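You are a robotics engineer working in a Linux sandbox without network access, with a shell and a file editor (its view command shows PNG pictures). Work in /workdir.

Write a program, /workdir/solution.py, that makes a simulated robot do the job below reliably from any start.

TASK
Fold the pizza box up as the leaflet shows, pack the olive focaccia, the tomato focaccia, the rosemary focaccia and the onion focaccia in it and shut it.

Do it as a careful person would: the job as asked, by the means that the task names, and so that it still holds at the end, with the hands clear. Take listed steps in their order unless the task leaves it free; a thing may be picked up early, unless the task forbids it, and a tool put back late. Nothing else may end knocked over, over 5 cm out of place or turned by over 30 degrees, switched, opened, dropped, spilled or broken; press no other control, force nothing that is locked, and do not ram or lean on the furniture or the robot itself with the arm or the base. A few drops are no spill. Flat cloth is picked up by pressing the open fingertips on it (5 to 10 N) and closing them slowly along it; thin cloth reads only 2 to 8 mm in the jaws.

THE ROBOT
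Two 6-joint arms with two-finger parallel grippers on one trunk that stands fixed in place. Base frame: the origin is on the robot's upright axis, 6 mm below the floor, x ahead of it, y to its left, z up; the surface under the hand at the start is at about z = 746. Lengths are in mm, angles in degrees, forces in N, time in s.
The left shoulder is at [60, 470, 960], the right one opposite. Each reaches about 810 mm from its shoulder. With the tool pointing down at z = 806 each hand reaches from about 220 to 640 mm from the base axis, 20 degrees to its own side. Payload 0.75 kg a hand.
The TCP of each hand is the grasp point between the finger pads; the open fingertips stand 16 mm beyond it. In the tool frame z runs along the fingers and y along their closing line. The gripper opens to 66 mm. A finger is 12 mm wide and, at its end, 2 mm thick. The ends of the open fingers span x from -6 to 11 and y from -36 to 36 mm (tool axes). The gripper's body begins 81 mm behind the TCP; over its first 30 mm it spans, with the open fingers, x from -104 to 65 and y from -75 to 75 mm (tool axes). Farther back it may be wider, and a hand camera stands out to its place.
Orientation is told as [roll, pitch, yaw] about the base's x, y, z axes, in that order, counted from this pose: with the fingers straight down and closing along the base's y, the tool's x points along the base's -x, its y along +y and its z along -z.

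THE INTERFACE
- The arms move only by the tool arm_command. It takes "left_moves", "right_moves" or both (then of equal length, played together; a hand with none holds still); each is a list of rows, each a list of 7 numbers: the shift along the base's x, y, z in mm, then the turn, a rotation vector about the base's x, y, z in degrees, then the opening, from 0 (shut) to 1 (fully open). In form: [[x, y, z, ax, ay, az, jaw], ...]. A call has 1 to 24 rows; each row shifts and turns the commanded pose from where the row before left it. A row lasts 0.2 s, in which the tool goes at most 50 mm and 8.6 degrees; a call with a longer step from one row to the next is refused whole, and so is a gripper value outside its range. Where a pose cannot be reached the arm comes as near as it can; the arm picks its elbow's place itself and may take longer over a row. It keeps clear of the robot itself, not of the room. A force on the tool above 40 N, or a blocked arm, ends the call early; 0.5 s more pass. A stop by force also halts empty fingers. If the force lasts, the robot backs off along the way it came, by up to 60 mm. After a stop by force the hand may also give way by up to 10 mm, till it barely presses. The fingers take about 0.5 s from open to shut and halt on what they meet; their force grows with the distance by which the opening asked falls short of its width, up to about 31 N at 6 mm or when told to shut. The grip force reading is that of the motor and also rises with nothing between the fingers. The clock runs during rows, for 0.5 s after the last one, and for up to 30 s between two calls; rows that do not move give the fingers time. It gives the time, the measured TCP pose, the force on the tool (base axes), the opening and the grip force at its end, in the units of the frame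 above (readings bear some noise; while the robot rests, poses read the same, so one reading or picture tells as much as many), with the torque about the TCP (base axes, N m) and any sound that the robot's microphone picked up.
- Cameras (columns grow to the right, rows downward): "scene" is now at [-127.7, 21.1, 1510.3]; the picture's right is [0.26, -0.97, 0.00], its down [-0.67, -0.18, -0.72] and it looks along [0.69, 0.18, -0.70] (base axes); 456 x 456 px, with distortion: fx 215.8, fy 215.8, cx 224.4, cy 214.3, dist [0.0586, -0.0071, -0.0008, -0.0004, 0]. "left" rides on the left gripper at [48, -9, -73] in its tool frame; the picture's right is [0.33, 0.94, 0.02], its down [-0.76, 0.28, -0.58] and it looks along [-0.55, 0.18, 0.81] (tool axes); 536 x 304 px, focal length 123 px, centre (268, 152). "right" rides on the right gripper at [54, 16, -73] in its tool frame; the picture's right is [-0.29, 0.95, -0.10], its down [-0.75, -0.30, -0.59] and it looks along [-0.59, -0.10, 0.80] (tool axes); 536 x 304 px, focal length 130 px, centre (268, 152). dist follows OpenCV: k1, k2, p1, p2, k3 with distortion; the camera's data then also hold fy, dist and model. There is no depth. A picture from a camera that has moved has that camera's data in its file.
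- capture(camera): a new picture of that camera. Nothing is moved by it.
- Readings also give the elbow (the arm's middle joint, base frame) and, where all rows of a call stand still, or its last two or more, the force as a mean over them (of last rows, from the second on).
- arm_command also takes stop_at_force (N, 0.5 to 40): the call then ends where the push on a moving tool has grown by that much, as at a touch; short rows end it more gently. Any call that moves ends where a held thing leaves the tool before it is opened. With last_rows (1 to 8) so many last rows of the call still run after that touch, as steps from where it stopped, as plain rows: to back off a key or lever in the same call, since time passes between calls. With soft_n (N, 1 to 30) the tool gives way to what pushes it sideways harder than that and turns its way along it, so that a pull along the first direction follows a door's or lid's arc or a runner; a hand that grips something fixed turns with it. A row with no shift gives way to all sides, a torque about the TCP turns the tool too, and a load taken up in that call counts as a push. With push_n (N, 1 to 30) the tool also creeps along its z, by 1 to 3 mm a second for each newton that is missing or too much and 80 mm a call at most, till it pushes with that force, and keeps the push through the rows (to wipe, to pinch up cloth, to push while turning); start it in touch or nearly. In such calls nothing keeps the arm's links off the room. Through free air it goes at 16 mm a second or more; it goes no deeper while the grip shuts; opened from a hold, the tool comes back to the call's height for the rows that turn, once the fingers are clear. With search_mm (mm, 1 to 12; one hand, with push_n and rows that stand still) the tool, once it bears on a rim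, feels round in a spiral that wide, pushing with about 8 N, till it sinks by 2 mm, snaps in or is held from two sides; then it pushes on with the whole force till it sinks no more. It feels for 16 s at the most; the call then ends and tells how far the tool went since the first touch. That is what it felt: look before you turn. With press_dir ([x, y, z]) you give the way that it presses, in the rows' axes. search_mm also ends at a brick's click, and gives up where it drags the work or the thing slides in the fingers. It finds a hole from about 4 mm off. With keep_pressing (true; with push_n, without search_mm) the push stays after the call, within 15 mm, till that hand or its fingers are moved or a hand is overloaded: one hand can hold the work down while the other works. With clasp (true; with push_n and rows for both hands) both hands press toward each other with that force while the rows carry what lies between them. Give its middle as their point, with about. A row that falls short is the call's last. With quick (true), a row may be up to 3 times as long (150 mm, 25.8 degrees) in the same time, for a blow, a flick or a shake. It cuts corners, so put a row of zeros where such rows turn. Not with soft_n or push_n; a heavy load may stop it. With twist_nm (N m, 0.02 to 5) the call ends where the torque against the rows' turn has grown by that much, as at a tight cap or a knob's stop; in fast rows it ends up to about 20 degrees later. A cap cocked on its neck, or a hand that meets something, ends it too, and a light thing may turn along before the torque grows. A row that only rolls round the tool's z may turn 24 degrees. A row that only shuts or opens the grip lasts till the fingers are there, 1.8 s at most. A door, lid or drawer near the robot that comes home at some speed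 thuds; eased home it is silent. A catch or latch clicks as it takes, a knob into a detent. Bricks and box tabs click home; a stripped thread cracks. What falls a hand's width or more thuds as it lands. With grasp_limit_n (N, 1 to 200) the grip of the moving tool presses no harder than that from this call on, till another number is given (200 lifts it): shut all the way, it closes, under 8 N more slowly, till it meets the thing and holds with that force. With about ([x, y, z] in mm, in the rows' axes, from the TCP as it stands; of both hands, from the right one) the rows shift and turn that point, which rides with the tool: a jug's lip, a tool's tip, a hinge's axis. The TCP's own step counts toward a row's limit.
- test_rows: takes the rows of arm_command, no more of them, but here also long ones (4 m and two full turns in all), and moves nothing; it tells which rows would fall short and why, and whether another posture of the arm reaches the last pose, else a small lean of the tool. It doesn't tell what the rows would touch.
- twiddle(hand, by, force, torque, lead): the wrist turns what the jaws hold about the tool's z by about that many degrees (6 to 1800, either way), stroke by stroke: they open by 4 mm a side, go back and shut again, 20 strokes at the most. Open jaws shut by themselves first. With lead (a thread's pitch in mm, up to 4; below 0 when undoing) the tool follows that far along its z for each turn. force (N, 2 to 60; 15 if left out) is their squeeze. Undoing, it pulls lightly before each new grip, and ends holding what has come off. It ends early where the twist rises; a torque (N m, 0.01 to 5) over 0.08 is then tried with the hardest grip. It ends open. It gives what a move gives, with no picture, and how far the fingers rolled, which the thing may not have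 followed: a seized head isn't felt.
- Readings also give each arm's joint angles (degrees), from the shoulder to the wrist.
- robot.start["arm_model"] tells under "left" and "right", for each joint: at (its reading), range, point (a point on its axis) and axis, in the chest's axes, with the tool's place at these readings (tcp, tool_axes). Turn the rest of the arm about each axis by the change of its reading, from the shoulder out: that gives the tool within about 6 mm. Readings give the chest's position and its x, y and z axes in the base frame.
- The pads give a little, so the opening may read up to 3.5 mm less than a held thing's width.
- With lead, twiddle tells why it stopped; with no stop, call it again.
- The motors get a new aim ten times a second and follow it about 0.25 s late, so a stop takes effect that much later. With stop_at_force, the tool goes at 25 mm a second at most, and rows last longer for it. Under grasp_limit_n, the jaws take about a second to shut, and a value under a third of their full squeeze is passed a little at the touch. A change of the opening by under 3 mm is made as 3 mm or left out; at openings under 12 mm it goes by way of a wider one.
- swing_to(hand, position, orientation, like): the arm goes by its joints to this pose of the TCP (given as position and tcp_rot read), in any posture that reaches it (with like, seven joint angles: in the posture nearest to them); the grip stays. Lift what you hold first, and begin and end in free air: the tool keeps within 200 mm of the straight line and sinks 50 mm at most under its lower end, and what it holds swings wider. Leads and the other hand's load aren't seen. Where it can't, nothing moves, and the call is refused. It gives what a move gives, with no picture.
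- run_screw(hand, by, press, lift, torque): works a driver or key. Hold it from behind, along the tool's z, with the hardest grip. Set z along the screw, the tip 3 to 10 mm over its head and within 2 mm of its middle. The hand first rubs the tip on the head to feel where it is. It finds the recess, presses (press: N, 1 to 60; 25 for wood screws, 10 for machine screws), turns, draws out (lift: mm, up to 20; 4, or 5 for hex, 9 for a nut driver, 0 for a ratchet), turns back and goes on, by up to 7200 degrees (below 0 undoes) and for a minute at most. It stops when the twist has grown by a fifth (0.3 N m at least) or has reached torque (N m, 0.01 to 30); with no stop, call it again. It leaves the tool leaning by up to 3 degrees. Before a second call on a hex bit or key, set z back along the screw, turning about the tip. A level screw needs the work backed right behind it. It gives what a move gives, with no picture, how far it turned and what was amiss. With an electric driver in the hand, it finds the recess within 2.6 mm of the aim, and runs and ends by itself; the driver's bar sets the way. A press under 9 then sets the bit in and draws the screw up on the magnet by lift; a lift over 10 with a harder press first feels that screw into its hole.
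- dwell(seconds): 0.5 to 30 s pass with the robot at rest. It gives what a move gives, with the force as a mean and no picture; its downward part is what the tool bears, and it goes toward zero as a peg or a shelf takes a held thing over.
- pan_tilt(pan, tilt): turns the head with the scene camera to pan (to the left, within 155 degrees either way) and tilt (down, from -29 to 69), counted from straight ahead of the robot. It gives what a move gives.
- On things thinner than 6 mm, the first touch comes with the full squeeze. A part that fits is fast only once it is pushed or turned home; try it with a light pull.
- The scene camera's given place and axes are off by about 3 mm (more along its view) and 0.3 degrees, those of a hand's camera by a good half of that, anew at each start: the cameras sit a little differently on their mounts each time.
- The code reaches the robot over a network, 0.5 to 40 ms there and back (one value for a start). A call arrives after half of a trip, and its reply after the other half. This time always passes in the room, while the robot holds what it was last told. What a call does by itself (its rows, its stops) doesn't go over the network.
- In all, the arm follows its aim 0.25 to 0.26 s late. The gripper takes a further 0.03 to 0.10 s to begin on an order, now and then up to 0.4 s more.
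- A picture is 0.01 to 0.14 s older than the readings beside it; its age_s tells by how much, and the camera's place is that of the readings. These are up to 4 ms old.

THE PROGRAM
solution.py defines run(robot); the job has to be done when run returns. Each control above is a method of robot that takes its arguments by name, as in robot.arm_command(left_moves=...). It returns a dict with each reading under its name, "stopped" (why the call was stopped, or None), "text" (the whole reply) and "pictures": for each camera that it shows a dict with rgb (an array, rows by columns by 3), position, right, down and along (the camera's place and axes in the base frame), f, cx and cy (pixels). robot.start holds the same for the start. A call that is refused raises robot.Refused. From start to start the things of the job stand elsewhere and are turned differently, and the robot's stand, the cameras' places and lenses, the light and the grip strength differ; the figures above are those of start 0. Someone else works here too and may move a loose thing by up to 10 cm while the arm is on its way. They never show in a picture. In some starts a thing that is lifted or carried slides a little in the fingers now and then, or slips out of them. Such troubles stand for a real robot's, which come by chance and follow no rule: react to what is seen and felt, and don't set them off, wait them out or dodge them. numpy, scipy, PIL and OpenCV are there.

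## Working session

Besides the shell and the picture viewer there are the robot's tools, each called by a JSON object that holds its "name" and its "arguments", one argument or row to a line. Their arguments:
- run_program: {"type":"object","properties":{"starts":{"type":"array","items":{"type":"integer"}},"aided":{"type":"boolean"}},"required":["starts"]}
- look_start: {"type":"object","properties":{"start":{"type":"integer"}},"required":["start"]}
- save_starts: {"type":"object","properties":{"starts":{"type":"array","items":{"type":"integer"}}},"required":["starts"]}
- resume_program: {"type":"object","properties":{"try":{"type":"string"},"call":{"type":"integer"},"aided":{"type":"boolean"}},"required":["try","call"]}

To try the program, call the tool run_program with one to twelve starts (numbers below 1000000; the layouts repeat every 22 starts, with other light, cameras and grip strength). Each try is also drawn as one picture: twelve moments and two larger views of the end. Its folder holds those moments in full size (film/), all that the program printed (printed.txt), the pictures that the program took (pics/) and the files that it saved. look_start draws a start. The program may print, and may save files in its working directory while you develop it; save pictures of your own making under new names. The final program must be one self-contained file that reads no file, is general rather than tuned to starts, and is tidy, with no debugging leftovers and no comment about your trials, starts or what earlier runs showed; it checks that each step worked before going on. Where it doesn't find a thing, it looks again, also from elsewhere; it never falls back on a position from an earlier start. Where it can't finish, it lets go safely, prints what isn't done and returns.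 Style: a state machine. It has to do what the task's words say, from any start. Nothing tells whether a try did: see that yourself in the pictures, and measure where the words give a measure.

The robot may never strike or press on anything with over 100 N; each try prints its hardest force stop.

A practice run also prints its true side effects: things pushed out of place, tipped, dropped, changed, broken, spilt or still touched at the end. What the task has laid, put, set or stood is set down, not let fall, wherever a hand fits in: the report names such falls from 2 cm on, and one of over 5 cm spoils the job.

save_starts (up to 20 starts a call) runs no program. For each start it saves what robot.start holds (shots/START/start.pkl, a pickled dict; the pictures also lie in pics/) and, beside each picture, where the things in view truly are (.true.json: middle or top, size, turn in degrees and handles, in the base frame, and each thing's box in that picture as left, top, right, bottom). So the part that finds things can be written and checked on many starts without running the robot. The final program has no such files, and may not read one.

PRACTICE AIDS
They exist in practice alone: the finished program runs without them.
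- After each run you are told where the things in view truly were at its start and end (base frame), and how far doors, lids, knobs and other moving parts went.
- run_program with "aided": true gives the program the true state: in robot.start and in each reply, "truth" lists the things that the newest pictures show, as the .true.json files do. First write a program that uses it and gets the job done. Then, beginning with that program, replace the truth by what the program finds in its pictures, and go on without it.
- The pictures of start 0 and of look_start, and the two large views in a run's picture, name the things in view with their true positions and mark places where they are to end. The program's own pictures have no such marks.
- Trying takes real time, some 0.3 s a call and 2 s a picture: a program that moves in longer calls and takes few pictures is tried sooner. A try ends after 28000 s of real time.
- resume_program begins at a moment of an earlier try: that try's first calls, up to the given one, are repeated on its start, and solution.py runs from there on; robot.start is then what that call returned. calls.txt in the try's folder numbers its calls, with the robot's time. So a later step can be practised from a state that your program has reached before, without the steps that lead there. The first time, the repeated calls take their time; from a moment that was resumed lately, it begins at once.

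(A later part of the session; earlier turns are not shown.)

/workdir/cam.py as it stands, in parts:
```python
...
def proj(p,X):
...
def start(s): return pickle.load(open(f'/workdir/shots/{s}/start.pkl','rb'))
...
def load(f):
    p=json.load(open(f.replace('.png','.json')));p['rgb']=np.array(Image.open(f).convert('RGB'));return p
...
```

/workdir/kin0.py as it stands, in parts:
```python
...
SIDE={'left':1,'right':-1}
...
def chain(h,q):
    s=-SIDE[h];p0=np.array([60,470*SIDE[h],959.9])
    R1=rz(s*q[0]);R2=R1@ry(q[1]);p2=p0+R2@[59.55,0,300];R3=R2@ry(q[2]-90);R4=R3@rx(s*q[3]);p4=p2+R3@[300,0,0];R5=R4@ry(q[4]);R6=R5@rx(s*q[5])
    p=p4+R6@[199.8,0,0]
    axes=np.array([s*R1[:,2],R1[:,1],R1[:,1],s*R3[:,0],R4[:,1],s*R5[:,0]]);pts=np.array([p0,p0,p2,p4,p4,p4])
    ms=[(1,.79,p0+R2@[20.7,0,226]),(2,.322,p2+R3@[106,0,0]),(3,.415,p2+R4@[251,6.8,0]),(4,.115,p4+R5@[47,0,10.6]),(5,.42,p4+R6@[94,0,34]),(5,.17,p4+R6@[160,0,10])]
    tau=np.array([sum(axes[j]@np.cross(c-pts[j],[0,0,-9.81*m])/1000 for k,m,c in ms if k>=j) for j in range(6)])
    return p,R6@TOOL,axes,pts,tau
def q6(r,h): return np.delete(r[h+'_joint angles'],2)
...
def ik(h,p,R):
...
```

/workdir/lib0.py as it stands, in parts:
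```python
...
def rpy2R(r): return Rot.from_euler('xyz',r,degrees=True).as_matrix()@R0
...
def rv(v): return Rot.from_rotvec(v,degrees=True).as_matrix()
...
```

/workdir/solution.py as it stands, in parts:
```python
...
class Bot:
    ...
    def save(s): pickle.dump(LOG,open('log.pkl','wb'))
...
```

View /workdir/pics/m.png

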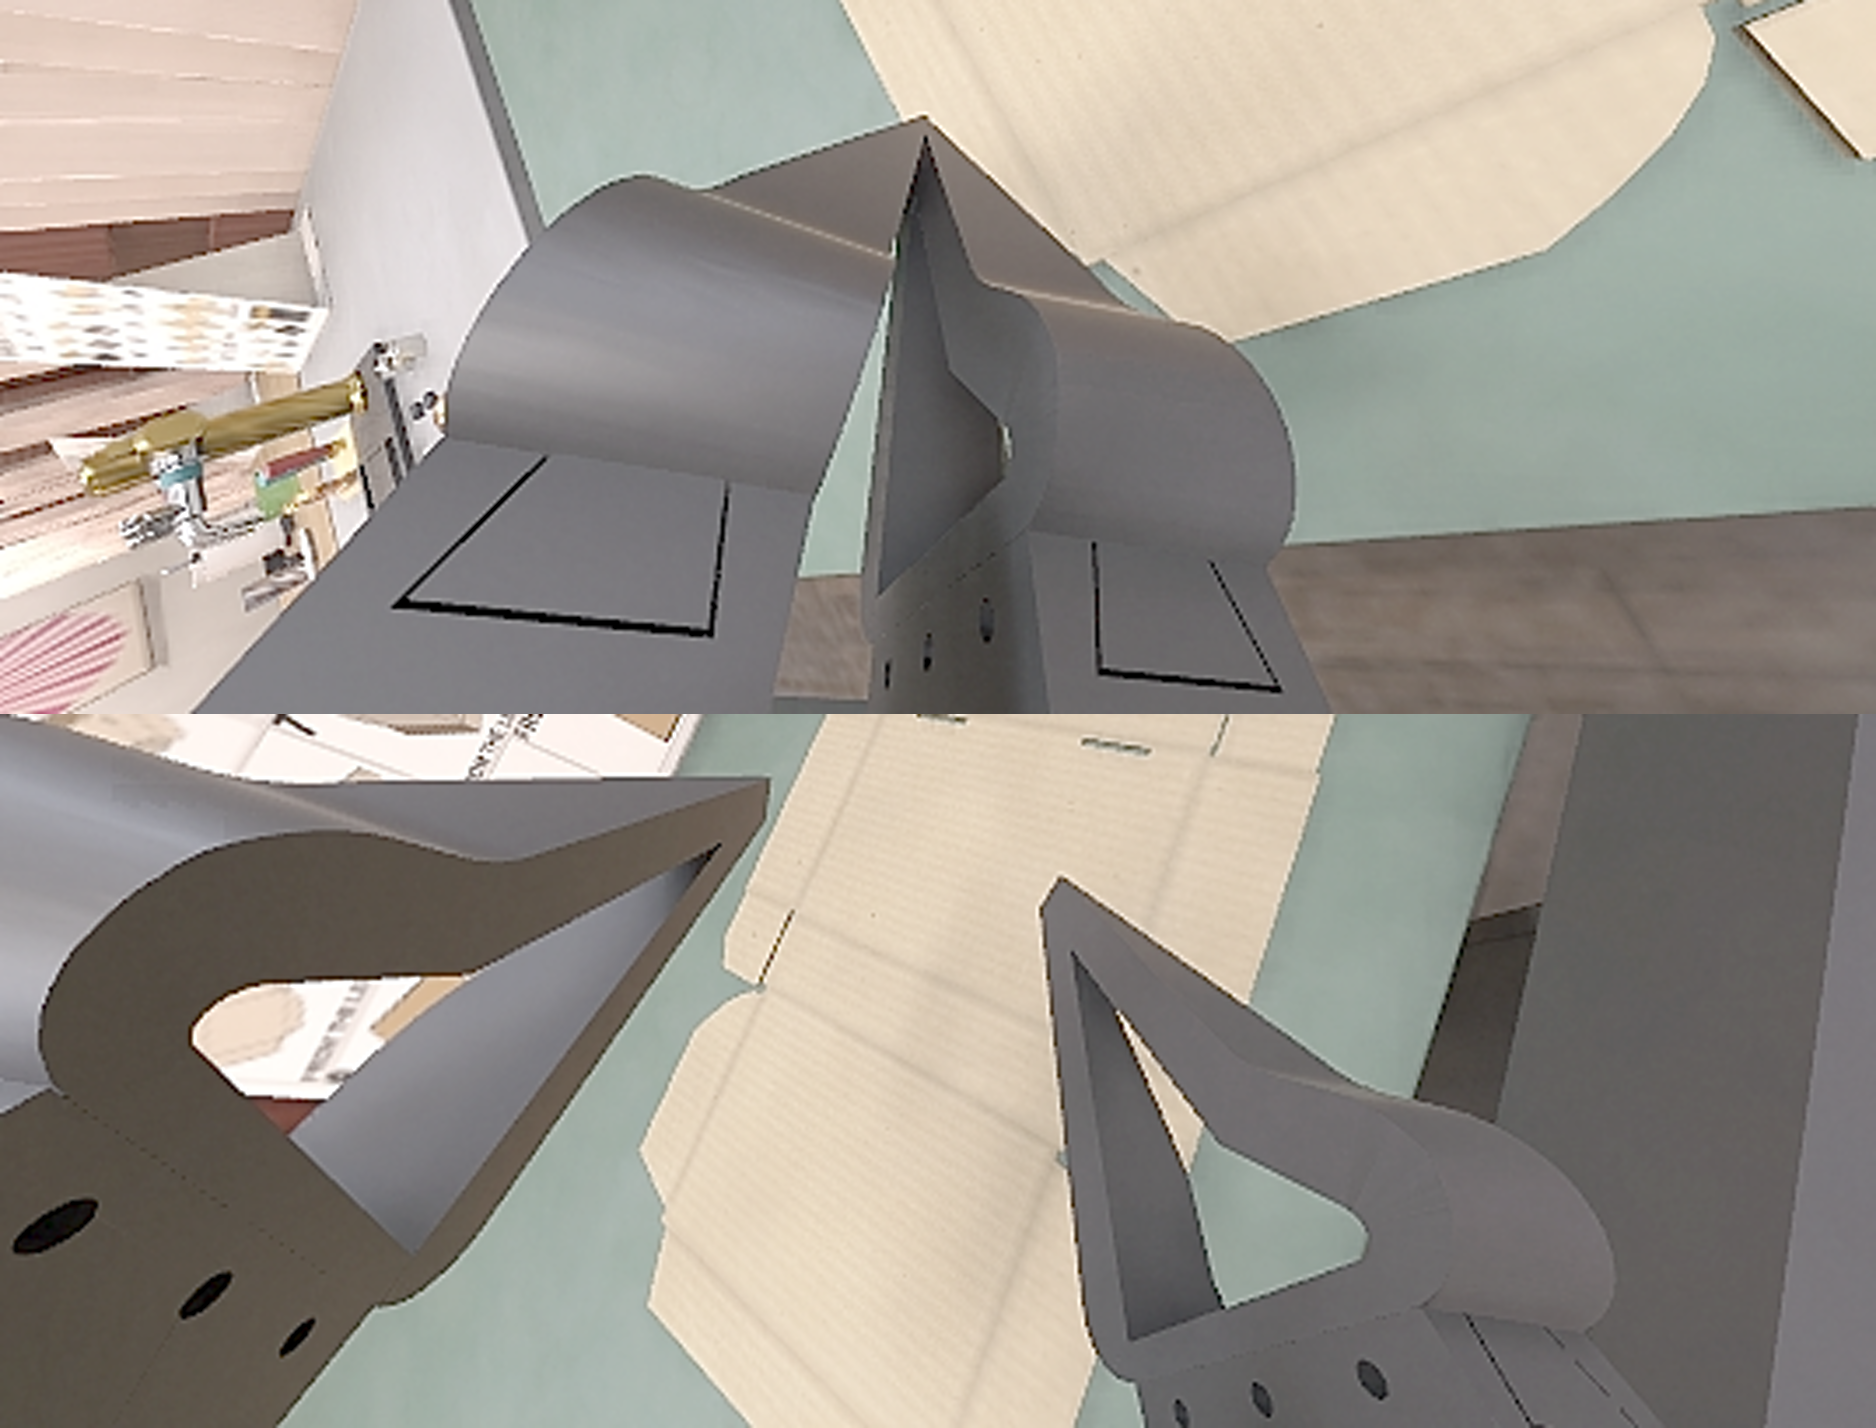

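```bash
cd /workdir && cat > trk.py <<'E'
from kin0 import *
import pickle
np.set_printoptions(precision=2,suppress=True,linewidth=200)
L=pickle.load(open('runs/006_start20/log.pkl','rb'))
for k,h in enumerate(SIDE):
    G=[l for l in L[:132] if l[0]=='go' and l[1]==h]
    qc=np.array([ik(h,*l[2]) for l in G]);qr=np.array([q6(l[3],h) for l in G]);tau=np.array([chain(h,q)[4] for q in qr]);dq=np.diff(qc,axis=0,prepend=qc[:1])
    if k==0:
      for i in range(1,18): print('dq',dq[i],'err',(qr-qc)[i])
    for j in range(6):
        m=abs(dq[:,j])>1.2;A=np.c_[np.ones(m.sum()),np.sign(dq[m,j]),tau[m,j]-tau[m,j].mean(),(qc[m,j]-qc[m,j].mean())/30];e=(qr-qc)[m,j];s=np.linalg.lstsq(A,e,rcond=None)[0];print(h,j,s,'res',(A@s-e).std().round(2),'raw',e.std().round(2))
E
python3 trk.py
```

```text
dq [ 40.88  38.33 -34.36 -30.7  -30.89  34.54] err [-0.51 -1.19  1.22  2.5  -0.32 -2.97]
dq [-1.07 -1.89  1.72  1.07 -0.28 -1.91] err [ 0.06  0.3   0.31  2.22 -0.04 -2.26]
dq [ 2.38  3.25 -3.1  -2.08  0.83  3.91] err [-0.52 -1.45  1.8   2.   -0.37 -2.47]
dq [-0.04  1.22 -3.09  1.89  1.59 -2.16] err [-0.58 -1.37  1.79  1.71 -0.46 -1.72]
dq [ 0.2  -2.18  4.77 -2.79 -2.13  3.27] err [-0.69  0.41  0.63  2.2  -0.84 -2.69]
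dq [-1.44 -1.97  0.64  2.54  0.54 -3.8 ] err [ 0.06 -0.02  0.89  2.07 -0.78 -1.99]
dq [-0.73  0.78  1.85 -2.31 -2.55  2.06] err [-0.12 -0.7   0.73  2.68 -0.53 -3.25]
dq [-0.13  0.06 -1.6   1.87  1.26 -2.14] err [ 0.01 -0.86  1.73  2.31 -0.69 -2.31]
dq [ -41.41  -10.32   11.88   66.75   15.25 -130.09] err [-0.08 -0.54  0.25  0.16  2.57  0.58]
dq [ 0.23 -0.71  0.14 -0.42  0.35  0.74] err [-0.31  0.17  0.11  0.18  2.72 -0.06]
dq [-0.69  1.49 -0.19  0.98 -0.73 -1.86] err [-0.02 -0.42 -0.3  -0.3   3.15  0.9 ]
dq [-0.4  -2.53  0.09 -1.62  2.16  1.81] err [-0.22  0.62 -0.49  0.01  3.19 -0.01]
dq [-0.56 -1.36  2.53  0.82 -0.69 -1.56] err [-0.36  0.78 -1.42 -0.41  3.58  0.75]
dq [ 0.92  4.23 -3.87  0.16 -0.71  0.56] err [-0.98 -0.55 -0.24 -0.26  3.39  0.09]
dq [-2.04 -1.56 -1.43 -1.69  3.37  0.61] err [-0.34  0.91 -0.51  0.03  3.32 -0.02]
dq [ 1.81  3.    0.69  2.2  -3.83 -1.47] err [-0.95 -0.49 -1.1  -0.57  3.54  0.95]
dq [ 36.49  24.83 -48.45 -35.86  25.66  77.34] err [-0.74 -1.52  2.44  1.89 -0.11 -1.99]
left 0 [-0.45 -0.27  0.    0.22] res 0.22 raw 0.34
left 1 [-0.53 -0.73 -0.33  1.55] res 0.5 raw 0.85
left 2 [ 0.24 -0.48  2.15 -0.01] res 0.54 raw 1.09
left 3 [ 0.45 -0.2  -1.68 -1.67] res 0.5 raw 1.69
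left 4 [ 1.49  0.06 -5.56 -0.38] res 0.91 raw 1.41
left 5 [  -0.57   -0.35 -312.02   -1.06] res 0.6 raw 1.93
right 0 [-0.31 -0.35  0.   -0.06] res 0.19 raw 0.41
right 1 [ 0.71 -0.7   1.   -2.45] res 0.23 raw 0.79
right 2 [ 0.68 -0.54 -0.57 -0.31] res 0.45 raw 0.72
right 3 [-0.13 -0.06 -3.45  0.81] res 0.19 raw 0.67
right 4 [-0.32 -0.1  -1.33 -0.05] res 0.3 raw 0.33
right 5 [-0.5  -0.27 96.68  0.85] res 0.25 raw 0.6
```

```bash
cd /workdir && cat > trk.py <<'E'
from kin0 import *
import pickle
from scipy.optimize import least_squares
from lib0 import rv
from cam import start
np.set_printoptions(precision=2,suppress=True,linewidth=200)
L=pickle.load(open('runs/006_start20/log.pkl','rb'))
for k,h in enumerate(SIDE):
    G=[l for l in L[:132] if l[0]=='go' and l[1]==h]
    qr=np.array([q6(l[3],h) for l in G]);tau=np.array([chain(h,q)[4] for q in qr]);dq=np.diff(qr,axis=0,prepend=qr[:1]);m=abs(dq)>0.3
    def res(x):
        qc=np.array([ik(h,l[2][0]+x[:3],l[2][1]@rv(x[3:6])) for l in G])
        return (qr-qc+x[6:12]*np.sign(dq)-x[12:18]*tau)*m
    s=least_squares(lambda x:np.r_[res(x).ravel(),x*.01],np.zeros(18))
    print(h,start(20)[h+'_tcp_rot'],s.x[:6],s.x[6:12],s.x[12:],res(s.x).std(0))
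    r=res(s.x)
    for j in range(3):
        o=np.argsort(dq[:,j]);o=o[m[o,j]][::2];print(' '.join(f'{dq[i,j]:.1f}:{r[i,j]:.2f}' for i in o))
E
python3 trk.py
```

```text
left [1.0, 0.8, -0.4] [-1.94  0.85 13.94  1.33 -0.69 -0.04] [0.31 0.69 0.48 0.1  0.09 0.33] [ -0.     0.2    0.03   0.16   0.35 -11.83] [0.15 0.3  0.38 0.17 0.23 0.22]
-46.7:0.54 -40.7:-0.22 -2.3:0.01 -1.3:-0.08 -1.1:-0.05 -0.9:-0.11 -0.7:0.05 -0.7:0.18 -0.7:0.03 -0.6:0.15 -0.5:0.06 -0.4:0.35 0.4:0.12 0.6:0.22 0.8:-0.01 0.9:-0.07 1.0:0.22 1.2:0.03 8.5:0.33 36.7:-0.02 46.2:0.68
-38.4:0.63 -17.1:0.09 -4.3:0.05 -3.2:-0.10 -2.6:-0.09 -2.4:0.09 -2.0:-0.34 -1.4:-0.13 -1.2:-0.04 -0.7:-0.24 -0.5:0.16 -0.4:0.42 0.4:0.13 0.4:0.11 0.6:0.22 0.7:0.12 0.8:-0.01 1.0:0.15 1.5:0.05 1.6:0.34 2.4:-0.38 2.6:0.14 2.9:0.29 3.2:0.28 3.7:0.10 7.8:0.14 23.8:-0.68
-44.9:0.92 -14.5:1.15 -9.4:-0.86 -7.3:-0.23 -6.5:0.73 -3.4:0.00 -3.3:-0.22 -2.7:-0.08 -2.1:-0.37 -1.9:0.02 -1.6:-0.05 -1.1:0.05 -0.7:-0.19 -0.6:-0.01 -0.5:-0.06 0.4:-0.02 0.8:-0.09 1.1:0.33 1.3:-0.07 1.4:0.67 1.6:-0.16 1.7:-0.06 2.5:0.26 3.6:-0.01 3.6:-0.20 4.8:0.27 9.0:0.31 13.5:0.03 53.6:-0.08
right [-0.2, 1.1, -0.5] [ 3.39  1.23  4.9   0.01 -1.07 -0.05] [0.34 0.76 0.54 0.12 0.08 0.26] [0.   0.15 0.26 0.39 0.32 3.46] [0.1  0.21 0.36 0.12 0.25 0.18]
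-27.4:-0.05 -8.1:-0.19 -2.4:-0.04 -1.8:0.02 -1.5:0.14 -1.3:-0.16 -0.9:-0.09 -0.8:0.01 -0.3:0.05 0.4:0.03 0.5:0.09 0.7:-0.05 0.8:0.17 1.0:-0.02 1.1:-0.06 1.9:-0.22 2.3:0.01 2.4:0.24 3.3:-0.17 11.5:0.16
-26.9:0.38 -18.2:-0.57 -4.6:-0.09 -3.5:-0.26 -3.0:0.30 -1.8:0.05 -1.6:0.09 -1.6:0.07 -1.0:-0.27 -0.7:0.26 0.4:0.04 0.4:0.23 0.6:-0.09 0.6:-0.08 0.7:0.15 0.9:0.20 1.2:0.01 1.5:0.26 1.6:-0.03 2.0:0.28 2.7:-0.15 8.0:-0.26 22.6:-0.12
-47.5:0.14 -37.8:-0.85 -7.8:0.57 -4.5:0.29 -3.4:0.47 -2.4:-0.32 -2.4:0.29 -1.5:0.44 -1.1:-0.29 -0.8:0.13 -0.7:0.09 -0.6:-0.31 -0.4:-0.22 0.6:0.41 0.8:-0.10 0.9:-0.12 1.4:0.39 1.6:0.19 1.8:0.01 2.7:0.24 3.6:0.04 4.8:-0.01 5.7:-0.44 11.3:0.27 23.5:0.23 47.9:-0.22
```

```bash
mkdir -p /workdir/src && cd /workdir && cat > src/a_head.py <<'E'
"""Folds a pizza box from its flat blank, packs four focaccias in it and shuts it."""
import itertools

import cv2
import numpy as np
from scipy.ndimage import map_coordinates
from scipy.optimize import least_squares
from scipy.spatial.transform import Rotation


class Trouble(Exception):
    """A step could not be carried out."""


# ---------------------------------------------------------------- geometry

EX, EY, EZ = np.eye(3)


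def sind(a):
    return np.sin(np.radians(a))


def cosd(a):
    return np.cos(np.radians(a))


def atan2d(y, x):
    return np.degrees(np.arctan2(y, x))


def wrap(a, period=360.0):
    return (a + period / 2) % period - period / 2


def unit(v):
    v = np.asarray(v, float)
    return v / (np.linalg.norm(v, axis=-1, keepdims=True) + 1e-12)


def rx(a):
    c, s = cosd(a), sind(a)
    return np.array([[1, 0, 0], [0, c, -s], [0, s, c]])


def ry(a):
    c, s = cosd(a), sind(a)
    return np.array([[c, 0, s], [0, 1, 0], [-s, 0, c]])


def rz(a):
    c, s = cosd(a), sind(a)
    return np.array([[c, -s, 0], [s, c, 0], [0, 0, 1]])


def turn(vector):
    """Rotation matrix of a rotation vector in degrees."""
    return cv2.Rodrigues(np.radians(np.asarray(vector, float)))[0]


def turn_vector(R):
    return Rotation.from_matrix(R).as_rotvec(degrees=True)


def frame(R=np.eye(3), p=(0, 0, 0)):
    T = np.eye(4)
    T[:3, :3], T[:3, 3] = R, p
    return T


def inverse(T):
    return frame(T[:3, :3].T, -T[:3, :3].T @ T[:3, 3])


def apply(T, points):
    return np.asarray(points, float) @ T[:3, :3].T + T[:3, 3]


def about(R, point):
    """The rigid motion that turns by R about a point."""
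    return frame(R, np.asarray(point, float) - R @ point)


def blend(A, B, s, point=(0, 0, 0)):
    """The pose a share s of the way from A to B; the given tool point goes straight."""
    R = turn(s * turn_vector(B[:3, :3] @ A[:3, :3].T)) @ A[:3, :3]
    return frame(R, (1 - s) * apply(A, point) + s * apply(B, point) - R @ point)


E
cat > src/b_kin.py <<'E'
# ---------------------------------------------------------------- arm kinematics

SIDE = {"left": 1, "right": -1}
DOWN = np.diag([-1.0, 1.0, -1.0])
FLANGE = np.array([[0, 0, 1.0], [0, 1, 0], [-1, 0, 0]])
UPPER_ARM, FOREARM, HAND = np.array([59.55, 0, 300.0]), 300.0, 199.8
JOINT_RANGE = np.array([[-175, 175], [-104, 70], [2, 178], [-175, 175], [0, 126], [-175, 175]])
OPENING = 66.0
TIP = np.array([0.5, 0, 17.0])


def shoulder(hand):
    return np.array([60.0, 470.0 * SIDE[hand], 959.9])


def forward(hand, q):
    """TCP pose at the six joint angles q."""
    s = -SIDE[hand]
    upper = rz(s * q[0]) @ ry(q[1])
    fore = upper @ ry(q[2] - 90)
    tool = fore @ rx(s * q[3]) @ ry(q[4]) @ rx(s * q[5])
    return frame(tool @ FLANGE, shoulder(hand) + upper @ UPPER_ARM + FOREARM * fore[:, 0] + HAND * tool[:, 0])


def joints_for(hand, T):
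    """Elbow-up joint angles for a TCP pose, or None beyond the arm's length."""
    s = -SIDE[hand]
    w = T[:3, 3] - HAND * T[:3, 2] - shoulder(hand)
    a, b, d = np.linalg.norm(UPPER_ARM), FOREARM, np.linalg.norm(w)
    if d >= a + b:
        return None
    crank, azimuth = atan2d(UPPER_ARM[0], UPPER_ARM[2]), atan2d(w[1], w[0])
    lift = 90 - crank - atan2d(w[2], np.hypot(w[0], w[1])) - np.degrees(np.arccos((a * a + d * d - b * b) / (2 * a * d)))
    bend = 180 + crank - np.degrees(np.arccos((a * a + b * b - d * d) / (2 * a * b)))
    M = (rz(azimuth) @ ry(lift + bend - 90)).T @ T[:3, :3] @ FLANGE.T
    return np.array([s * azimuth, lift, bend, s * atan2d(M[1, 0], -M[2, 0]),
                     np.degrees(np.arccos(np.clip(M[0, 0], -1, 1))), s * atan2d(M[0, 1], M[0, 2])])


def joint_margin(hand, T):
    """Degrees left to the nearest joint end; negative where the pose is out of reach."""
    q = joints_for(hand, T)
    return -90.0 if q is None else float(np.minimum(q - JOINT_RANGE[:, 0], JOINT_RANGE[:, 1] - q).min())


def attitude(yaw, lean=0.0, toward=0.0):
    """Tool turned by yaw about the upright, its tips then swung by lean toward an azimuth."""
    return rz(toward) @ ry(-lean) @ rz(yaw - toward) @ DOWN


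def tip_at(place, R, point=TIP):
    """TCP pose that puts a tool point at a place."""
    return frame(R, np.asarray(place, float) - R @ point)


E
cat > src/c_arms.py <<'E'
# ---------------------------------------------------------------- moving the arms

JOINT_FRICTION = np.array([0.3, 0.68, 0.48, 0.1, 0.08, 0.25])


class Arm:
    """What is known of one arm: readings, their errors and the pose last commanded."""

    def __init__(self, hand, reply):
        self.hand = hand
        self.zero = np.zeros(6)
        self.shift = np.zeros(3)
        self.jaw = 1.0
        self.read(reply)
        self.anchor()

    def read(self, reply):
        h = self.hand
        R = Rotation.from_euler("xyz", reply[h + "_tcp_rot"], degrees=True).as_matrix() @ DOWN
        self.reading = frame(R, reply[h + "_position"])
        self.q = np.delete(reply[h + "_joint angles"], 2)
        exact = joints_for(h, self.reading)
        if exact is not None and np.abs(exact - self.q).max() < 2:
            self.q = exact
        self.force = np.array(reply.get(h + "_mean force", reply[h + "_force"]), float)
        self.width = reply[h + "_grip_width"]

    def anchor(self):
        """Takes the present reading as the commanded pose."""
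        self.command = self.reading
        self.aim = self.q.copy()
        self.sense = np.zeros(6)
        self.bias = np.zeros(6)
        self.goal = self.pose

    @property
    def pose(self):
        """Best estimate of where the tool truly is."""
        return frame(p=self.shift) @ forward(self.hand, self.q + self.zero)

    def tip(self, point=TIP):
        return apply(self.pose, point)

    def row_to(self, goal, jaw):
        """The row that takes the tool to a true pose, leading each joint by its friction."""
        q = joints_for(self.hand, frame(p=-self.shift) @ goal)
        if q is None:
            raise Trouble(f"the {self.hand} hand cannot reach its goal")
        q = q - self.zero
        self.sense = np.clip(self.sense + (q - self.aim) / 0.12, -1, 1)
        command = forward(self.hand, q + self.bias + JOINT_FRICTION * self.sense)
        shift = command[:3, 3] - self.command[:3, 3]
        spin = turn_vector(command[:3, :3] @ self.command[:3, :3].T)
        share = min(1.0, 49 / (np.linalg.norm(shift) + 1e-9), 8.5 / (np.linalg.norm(spin) + 1e-9))
        self.command = frame(turn(share * spin) @ self.command[:3, :3], self.command[:3, 3] + share * shift)
        self.aim, self.goal, self.jaw = q, goal, jaw
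        return [float(v) for v in (*(share * shift), *(share * spin), jaw)]

    def learn(self, gain=1.0):
        """In free air, what the joints fall short of their aim is added to later commands."""
        self.bias = self.bias + gain * (self.aim - self.q)


class Arms:
    """Moves both arms along paths of true poses."""

    def __init__(self, robot):
        self.robot = robot
        self.arm = {h: Arm(h, robot.start) for h in SIDE}
        self.sounds = []

    def __getitem__(self, hand):
        return self.arm[hand]

    def take(self, reply):
        for arm in self.arm.values():
            arm.read(reply)
        self.sounds += [str(v) for k, v in reply.items() if "sound" in k or "heard" in k]
        return reply

    def steps(self, hand, poses, jaw=None, speed=30.0, point=TIP):
        """Cuts a path into (pose, jaw) steps of one row each; speed is in mm a row."""
        arm = self.arm[hand]
        last, last_jaw, out = arm.goal, arm.jaw, []
        for pose in poses:
            pose, want = pose if isinstance(pose, tuple) else (pose, last_jaw if jaw is None else jaw)
            far = np.linalg.norm(pose[:3, 3] - last[:3, 3]) / speed
            spin = np.linalg.norm(turn_vector(pose[:3, :3] @ last[:3, :3].T)) / min(6.5, 1.5 + speed / 2)
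            n = max(1, int(np.ceil(max(far, spin, 3 * abs(want - last_jaw)))))
            out += [(blend(last, pose, k / n, point), last_jaw + (want - last_jaw) * k / n) for k in range(1, n + 1)]
            last, last_jaw = pose, want
        return out

    def play(self, plans, **options):
        """Plays the steps of one or both hands together."""
        count = max(len(p) for p in plans.values())
        plans = {h: p + p[-1:] * (count - len(p)) for h, p in plans.items()}
        for h, plan in plans.items():
            if min(joint_margin(h, pose) for pose, _ in plan) < -20:
                raise Trouble(f"a path of the {h} hand is out of reach")
        for i in range(0, count, 24):
            rows = {h + "_moves": [self.arm[h].row_to(*s) for s in p[i:i + 24]] for h, p in plans.items()}
            reply = self.take(self.robot.arm_command(**rows, **options))
            short = [f"{k}: {v}" for k, v in reply.items() if "out of reach" in k]
            if short or reply["stopped"]:
                for h in plans:
                    self.arm[h].anchor()
                raise Trouble(reply["stopped"] or short[0])

    def move(self, hand, *poses, jaw=None, speed=30.0, point=TIP, **options):
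        self.play({hand: self.steps(hand, poses, jaw, speed, point)}, **options)

    def settle(self, hand, within=1.2, tries=3):
        """In free air, corrects the command until the tool rests at its goal."""
        arm = self.arm[hand]
        for k in range(tries):
            if np.linalg.norm(arm.tip() - apply(arm.goal, TIP)) < within:
                break
            arm.learn(1.0 if k == 0 else 0.8)
            self.move(hand, arm.goal)

    def reach(self, hand, *poses, **how):
        """Moves through free air and settles at the last pose."""
        plan = self.steps(hand, poses, **how)
        before = plan[-2][0] if len(plan) > 1 else self.arm[hand].goal
        end, jaw = plan[-1]
        self.play({hand: plan[:-1] + [(blend(before, end, s), jaw) for s in (0.6, 0.88, 1.0)]})
        self.settle(hand)

    def nudge(self, hand, offset, **how):
        self.move(hand, frame(p=offset) @ self.arm[hand].goal, **how)


E
cat > src/x_dev.py <<'E'
import pickle
np.set_printoptions(precision=1,suppress=True,linewidth=200)
SH={'front wall':'F','wall top':'T','inner wall':'I','left front ear':'lfe','right front ear':'rfe','left side':'LS','right side':'RS','back wall':'B','left back ear':'lbe','right back ear':'rbe','lid':'lid','left lid wing':'lw','right lid wing':'rw','lid flap':'flap'}
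PIV={'F':(0,-81.5),'LS':(-101.5,0),'RS':(101.5,0),'B':(0,81.5)}
class Spy:
    def __init__(s,r): s.r=r;s.start=r.start;s.Refused=r.Refused;s.last=r.start;s.truth=r.start.get('truth');s.log=[];s.n=0
    def __getattr__(s,n):
        def f(**kw):
            o=getattr(s.r,n)(**kw);s.n+=1
            if 'left_position' in o: s.last=o
            if 'truth' in o: s.truth=o['truth']
            for k,v in o.items():
                if not any(w in k for w in('left_','right_','chest','head','allow','truth','pictures','text','taken')) and k not in('t','stopped'): print('   !!',s.n,k,v)
            s.log.append((n,kw,o,s.last));return o
        return f
    def box(s):
        T={t['name']:t for t in s.truth};b=T['pizza box'];A=[(0,0)];B=[b['centre'][:2]]
        for n,t in T.items():
            k=SH.get(n[10:])
            if k in PIV: A.append(PIV[k]);B.append(t['pivot'][:2])
        A=np.array(A);B=np.array(B);a=A-A.mean(0);c=B-B.mean(0)
        y=atan2d((a[:,0]*c[:,1]-a[:,1]*c[:,0]).sum(),(a*c).sum()) if len(A)>2 else b['yaw']
        return frame(rz(y),[*(B.mean(0)-rz(y)[:2,:2]@A.mean(0)),b['centre'][2]-.3])
    def ang(s): return {SH[t['name'][10:]]:t['now'] for t in s.truth if 'now' in t}
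    def state(s):
        b=[t for t in s.truth if t['name']=='pizza box']
        return (f"{b[0]['centre']} y{b[0]['yaw']:.0f} t{b[0]['tilt']:.0f} " if b else '')+' '.join(f'{k}={v:.0f}' for k,v in sorted(s.ang().items()) if abs(v)>=1)
def say(tag,h):
    a=A[h];B=inverse(BOX)
    print(f'#{S.n}',tag,'goal',apply(B@a.goal,TIP),'at',apply(B,a.tip()),'F',B[:3,:3]@a.force,S.state())
def run(robot):
    global S,A,BOX
    S=Spy(robot);A=Arms(S)
    A['left'].zero=np.array([0.52,0.64,-0.39,-2.88,1.02,0.08]);A['right'].zero=np.array([0.21,-0.8,0.96,0.22,-1.66,-4.16])
    for h in SIDE: A[h].anchor();A[h].jaw=min(1,A[h].width/66)
    try: BOX=S.box()
    except Exception: S.capture(camera='scene');BOX=S.box()
    try: trial()
    finally: pickle.dump(S.log,open('log.pkl','wb'))
def P(p,yaw,lean=0,toward=0,point=TIP): return BOX@tip_at(p,attitude(yaw,lean,toward),point)
def press(h,F=3,step=2,n=15):
    a=A[h];z0=(a.tip()-apply(a.goal,TIP))[2]
    for i in range(n):
        A.nudge(h,[0,0,-step],speed=2)
        if (a.tip()-apply(a.goal,TIP))[2]-z0>F: break
    return a.tip()[2]-BOX[2,3]
E
cat > mk.sh <<'E'
#!/bin/bash
cd /workdir; cat src/a_head.py src/b_kin.py src/c_arms.py src/x_dev.py - > solution.py; python3 -m py_compile solution.py
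E
chmod +x mk.sh
cat > mont.py <<'E'
import sys,pickle,glob,numpy as np,cv2
from PIL import Image
d=sorted(glob.glob('/workdir/runs/*'))[-1] if len(sys.argv)<2 or sys.argv[1]=='-' else glob.glob(f'/workdir/runs/{sys.argv[1]}*')[0]
L=pickle.load(open(d+'/log.pkl','rb'));ims=[]
for i,l in enumerate(L):
    if l[0]=='capture':
        c=l[1]['camera'];im=l[2]['pictures'][c]['rgb']
        if c=='scene':
            from cam import proj
            u,v=proj(l[2]['pictures'][c],[380,50,790])[0].astype(int);im=cv2.resize(im[v-51:v+51,max(0,u-90):u+90],(536,304),interpolation=cv2.INTER_CUBIC)
        else: im=im[::-1,::-1]
        im=(255*(im/255.)**.8).astype('uint8').copy();cv2.putText(im,f'#{i+1} {c}',(4,296),0,.55,(255,255,0),2);ims.append(im)
if len(sys.argv)>2: ims=eval('[ims[i] for i in np.r_[%s] if i<len(ims)]'%sys.argv[2])
print(d,len(ims));ims+=[ims[0]*0]*(-len(ims)%3)
Image.fromarray(np.vstack([np.hstack(ims[i:i+3]) for i in range(0,len(ims),3)])).save('/workdir/pics/m.png')
E
./mk.sh <<'E'
def trial():
    A.reach('right',P([-120,-200,120],90,0,0),jaw=0)
    A.reach('left',P([20,50,60],-70,30,-70),P([20,50,10],-70,30,-70),jaw=0);say('above','left')
    print(press('left',8,3));say('hold','left')
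    o=(90,20,0)
    A.reach('right',P([-165,-30,60],*o),P([-165,-30,8],*o));say('above','right')
    z=press('right',1.5);say('table','right');S.capture(camera='right');S.capture(camera='scene')
    for x in (-158,-152,-148,-144):
        A.move('right',P([x,-30,z-1.5],*o),speed=2);say('in','right')
    S.capture(camera='right')
    for dx,dz in ((0,3),(2,6),(6,10),(15,14)):
        A.move('right',P([x+dx,-30,z+dz],*o),speed=2);say('up','right')
    S.capture(camera='right')
    for a in (50,70,90,110,130):
        A.move('right',P([-101.5-30*cosd(a)-4,-30,30*sind(a)],*o),speed=4);say('fold','right')
        A.nudge('right',[-20*sind(a),0,-15*cosd(a)],speed=4);say('back','right')
    S.capture(camera='right');S.capture(camera='left')
    A.nudge('right',[-20,0,0],speed=4);say('back','right')
    for i in range(3): S.dwell(seconds=10);say('dwell','right')
E
```

```text
(no output)
```

{"name": "run_program", "arguments": {
  "starts": [20],
  "aided": true
}}

```text
start 20: the program crashed; ended at 18 s after 13 calls; force stops 0; side effects: focaccia box is still touched; picture: runs/007_start20/film.png
truly, at the start (base frame, mm): pizza box middle [388.0, 48.0, 737.0], turned -1.0 degrees; olive focaccia middle [294.0, -323.0, 758.0], turned -96.0 degrees; pizza box inside top [388.0, 49.0, 738.0], turned -1.0 degrees; tomato focaccia middle [346.0, -236.0, 758.0], turned -102.0 degrees; rosemary focaccia middle [368.0, -342.0, 758.0], turned 90.0 degrees; onion focaccia middle [452.0, -270.0, 758.0], turned -172.0 degrees; pizza box front wall middle [386.0, -58.0, 737.0], turned to -0.0 degrees (shut 90.0, open 0.0); pizza box wall top middle [385.0, -86.0, 737.0], turned to -0.0 degrees (shut 90.0, open 0.0); pizza box left side middle [262.0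, 50.0, 737.0], turned to 0.0 degrees (shut 90.0, open 0.0); pizza box left front ear middle [260.0, -57.0, 737.0], turned to -0.0 degrees (shut 90.0, open 0.0); pizza box inner wall middle [385.0, -112.0, 737.0], turned to -0.0 degrees (shut 90.0, open 0.0); pizza box back wall middle [390.0, 153.0, 737.0], turned to -0.0 degrees (shut 90.0, open 0.0); pizza box right side middle [513.0, 45.0, 737.0], turned to 0.0 degrees (shut 90.0, open 0.0); pizza box right front ear middle [511.0, -62.0, 737.0], turned to -0.0 degrees (shut 90.0, open 0.0); serving board middle [365.0, -292.0, 742.0], turned -119.0 degrees; pizza box left back ear middle [264.0, 155.0, 737.0], turned to 0.0 degrees (shut 90.0, open 0.0)
truly, at the end (base frame, mm): pizza box middle [389.0, 45.0, 737.0], turned -1.0 degrees; pizza box inside top [389.0, 47.0, 738.0], turned -1.0 degrees; tomato focaccia middle [346.0, -236.0, 758.0], turned -102.0 degrees; rosemary focaccia middle [368.0, -342.0, 758.0], turned 90.0 degrees; onion focaccia middle [452.0, -270.0, 758.0], turned -172.0 degrees; pizza box back wall middle [391.0, 151.0, 737.0], turned to 0.0 degrees (shut 90.0, open 0.0); pizza box left side middle [263.0, 48.0, 737.0], turned to 0.0 degrees (shut 90.0, open 0.0); pizza box left front ear middle [261.0, -60.0, 737.0], turned to 0.0 degrees (shut 90.0, open 0.0); pizza box right back ear middle [517.0, 148.0, 737.0], turned to 0.0 degrees (shut 90.0, open 0.0); pizza box right side middle [515.0, 43.0, 737.0], turned to 0.0 degrees (shut 90.0, open 0.0); pizza box lid middle [393.0, 252.0, 737.0], turned to -0.0 degrees (shut 90.0, open 0.0); pizza box left back ear middle [266.0, 153.0, 737.0], turned to 0.0 degrees (shut 90.0, open 0.0); pizza box front wall middle [387.0, -60.0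, 737.0], turned to 0.0 degrees (shut 90.0, open 0.0); pizza box right lid wing middle [509.0, 252.0, 737.0], turned to 0.0 degrees (shut 90.0, open 0.0); pizza box wall top middle [386.0, -88.0, 737.0], turned to -0.0 degrees (shut 90.0, open 0.0); pizza box right front ear middle [512.0, -65.0, 737.0], turned to 0.0 degrees (shut 90.0, open 0.0)
truly, parts that move: pizza box front wall turns from 90 (shut) to 0 (open) degrees: -0 at the start, -0 to -0 on the way, 0 at the end; pizza box wall top turns from 90 (shut) to 0 (open) degrees: -0 at the start, -0 to -0 on the way, -0 at the end; pizza box left side turns from 90 (shut) to 0 (open) degrees: 0 at the start, 0 to 0 on the way, 0 at the end; pizza box left front ear turns from 90 (shut) to 0 (open) degrees: -0 at the start, -0 to -0 on the way, 0 at the end; pizza box inner wall turns from 90 (shut) to 0 (open) degrees: -0 at the start, -0 to -0 on the way, -0 at the end; pizza box back wall turns from 90 (shut) to 0 (open) degrees: -0 at the start, -0 to -0 on the way, 0 at the end; pizza box right side turns from 90 (shut) to 0 (open) degrees: 0 at the start, 0 to 0 on the way, 0 at the end; pizza box right front ear turns from 90 (shut) to 0 (open) degrees: -0 at the start, -0 to -0 on the way, 0 at the end
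#7 above goal [20. 50. 10.] at [20.3 49.5  9.7] F [-1.5  1.2  1.8] [388.0, 48.0, 737.0] y-1 t0 
3.2877596425058755
#12 hold goal [20. 50. -5.] at [23.  46.4  3.3] F [-4.   4.  10.7] [389.0, 45.0, 737.0] y-1 t0 
   !! 13 right hand out of reach, approached as far as the arm can row 8 (row 8: the arm would meet the robot's body; short by 17.0 mm and 0.0 degrees)
Traceback (most recent call last):
  File "solution.py", line 315, in run
    try: trial()
         ~~~~~^^
  File "solution.py", line 329, in trial
    A.reach('right',P([-165,-30,60],*o),P([-165,-30,8],*o));say('above','right')
    ~~~~~~~^^^^^^^^^^^^^^^^^^^^^^^^^^^^^^^^^^^^^^^^^^^^^^^^
  File "solution.py", line 271, in reach
    self.play({hand: plan[:-1] + [(blend(before, end, s), jaw) for s in (0.6, 0.88, 1.0)]})
    ~~~~~~~~~^^^^^^^^^^^^^^^^^^^^^^^^^^^^^^^^^^^^^^^^^^^^^^^^^^^^^^^^^^^^^^^^^^^^^^^^^^^^^^
  File "solution.py", line 252, in play
    raise Trouble(reply["stopped"] or short[0])
<run_path>.Trouble: right hand out of reach, approached as far as the arm can: row 8 (row 8: the arm would meet the robot's body; short by 17.0 mm and 0.0 degrees)
```

```bash
cd /workdir && cat > trk2.py <<'E'
from kin0 import *
import pickle
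from lib0 import rv,rpy2R
np.set_printoptions(precision=2,suppress=True,linewidth=200)
L=pickle.load(open('runs/006_start20/log.pkl','rb'))
for h,G in (('left',L[140:-3]),('left',L[2:66]),('right',L[67:131])):
    E=[];Tq=[]
    for l in G:
        q=ik(h,l[3][h+'_position'],rpy2R(l[3][h+'_tcp_rot']));qc=ik(h,*l[2]);p,R,ax,pts,_=chain(h,q)
        J=np.r_[np.cross(ax,p-pts).T/1000,ax.T];E.append(qc-q);Tq.append(-J.T@np.r_[l[3].get(h+'_mean force',l[3][h+'_force']),l[3][h+'_torque']])
    E=np.array(E);Tq=np.array(Tq)
    if len(G)==64: E=(E.reshape(8,8,6)-E.reshape(8,8,6).mean(1,keepdims=True)).reshape(-1,6);Tq=(Tq.reshape(8,8,6)-Tq.reshape(8,8,6).mean(1,keepdims=True)).reshape(-1,6)
    else:
        for e,t in list(zip(E,Tq))[::2]: print(e,t)
    print([(np.polyfit(E[:,j],Tq[:,j],1)[0].round(2).item(),np.corrcoef(E[:,j],Tq[:,j])[0,1].round(2).item()) for j in range(6)])
E
python3 trk2.py
```

```text
[ 0.69  1.62 -0.8  -1.65 -0.49  1.32] [ 0.1   0.72  0.59  0.02  0.13 -0.03]
[ 0.69  1.76 -0.98 -1.66 -0.34  1.34] [ 0.14  0.68  0.46  0.06  0.05 -0.01]
[ 0.68  1.7  -1.02 -1.69 -0.54  1.36] [ 0.13  0.44  0.15 -0.01 -0.05 -0.05]
[ 0.68  2.31 -1.1  -1.69 -0.97  1.37] [ 0.51  3.66  0.51  0.12 -0.93 -0.02]
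[ 0.69  3.04 -1.14 -1.69 -1.56  1.48] [ 0.36  7.84  0.97  0.11 -2.08  0.  ]
[ 0.65  3.85 -1.28 -1.68 -1.83  1.45] [ 0.12 10.33  1.33 -0.   -2.69 -0.03]
[ 0.64  3.87 -1.32 -1.67 -1.31  1.44] [ 0.08 11.65  2.55  0.01 -2.22  0.01]
[ 0.65  2.32 -1.04 -1.67 -0.14  1.45] [ 0.12  4.37  1.73 -0.04 -0.22 -0.04]
[ 0.67  0.82 -0.9  -1.7  -0.28  1.46] [-0.11  0.11  0.03 -0.    0.01  0.01]
[ 0.7   0.09 -0.89 -1.7  -0.16  1.45] [ 0.24 -0.04  1.1   0.07  0.79 -0.02]
[ 0.71  0.01 -1.01 -1.68 -0.46  1.41] [-0.24 -0.53  0.22 -0.07  0.37 -0.01]
[(0.59, 0.06), (2.96, 0.93), (-2.85, -0.62), (-0.03, -0.01), (1.96, 0.96), (0.2, 0.39)]
[(0.27, 0.35), (0.14, 0.26), (1.28, 0.88), (-0.16, -0.33), (-0.83, -0.36), (0.04, 0.52)]
[(0.3, 0.59), (0.05, 0.08), (1.67, 0.87), (-0.05, -0.11), (-0.49, -0.14), (0.06, 0.58)]
```

```bash
cd /workdir && python3 - <<'E'
import re
s=open('src/c_arms.py').read()
s=s.replace('''0.08, 0.25])
''','''0.08, 0.25])
JOINT_STIFFNESS = np.array([0.9, 4.6, 4.0, 1.4, 1.4, 0.3])
''')
s=s.replace('''        self.jaw = 1.0
''','''        self.jaw = 1.0
        self.push = np.zeros(3)
''')
s=s.replace('''q + self.bias + JOINT_FRICTION * self.sense)''','''q + self.bias + JOINT_FRICTION * self.sense + self.strain(q))''')
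s=s.replace('''    def row_to(self''','''    def levers(self, q):
        """How the fingertips move with each joint, in metres a radian."""
        here = apply(forward(self.hand, q), TIP)
        return np.array([apply(forward(self.hand, q + d), TIP) - here for d in 0.0573 * np.eye(6)])

    def strain(self, q):
        """How far each soft joint must be led for the fingertips to exert self.push."""
        return self.levers(q) @ self.push / JOINT_STIFFNESS if self.push.any() else 0.0

    def row_to(self''')
open('src/c_arms.py','w').write(s)
s=open('src/x_dev.py').read()
s+='''
def push(h,F):
    A[h].push=BOX[:3,:3]@np.array(F,float);A.move(h,A[h].goal)
def pad(s,jaw=1): return TIP+[0,s*33*jaw,0]
def rebox():
    global BOX
    BOX=S.box()
'''
open('src/x_dev.py','w').write(s)
E
./mk.sh <<'E'
def trial():
    A.reach('right',P([-80,-200,120],90,0,0),jaw=1)
    A.reach('left',P([20,50,60],-70,30,-70),P([20,50,10],-70,30,-70),jaw=0);say('above','left')
    print(press('left',2,2));say('touch','left')
    push('left',[0,0,-2]);say('hold','left')
    A.nudge('left',[40,0,0],speed=5);say('drag','left');rebox()
    A['left'].goal=frame(p=[0,0,-2])@A['left'].pose
    push('left',[0,0,-10]);say('hold','left');rebox()
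    o=(90,12,0,pad(1))
    A.reach('right',P([-162,-30,60],*o),P([-162,-30,8],*o));say('above','right')
    z=press('right',1.5);say('table','right');S.capture(camera='right');S.capture(camera='scene')
    z=A['right'].tip(pad(1))[2]-BOX[2,3];print(z)
    for x in (-156,-150,-146,-142):
        A.move('right',P([x,-30,z-1.],*o),speed=2);say('in','right')
    S.capture(camera='right')
    for dx,dz in ((0,3),(0,6),(2,10),(10,14)):
        A.move('right',P([x+dx,-30,z+dz],*o),speed=2);say('up','right')
    S.capture(camera='right')
    for a in (50,70,90,110,130):
        A.move('right',P([-101.5-30*cosd(a)-2,-30,30*sind(a)],*o),speed=4);say('fold','right')
        A.nudge('right',[-20*sind(a),0,-15*cosd(a)],speed=4);say('back','right')
    S.capture(camera='right');S.capture(camera='left')
    for i in range(3): S.dwell(seconds=10);say('dwell','right')
E
```

```text
(no output)
```

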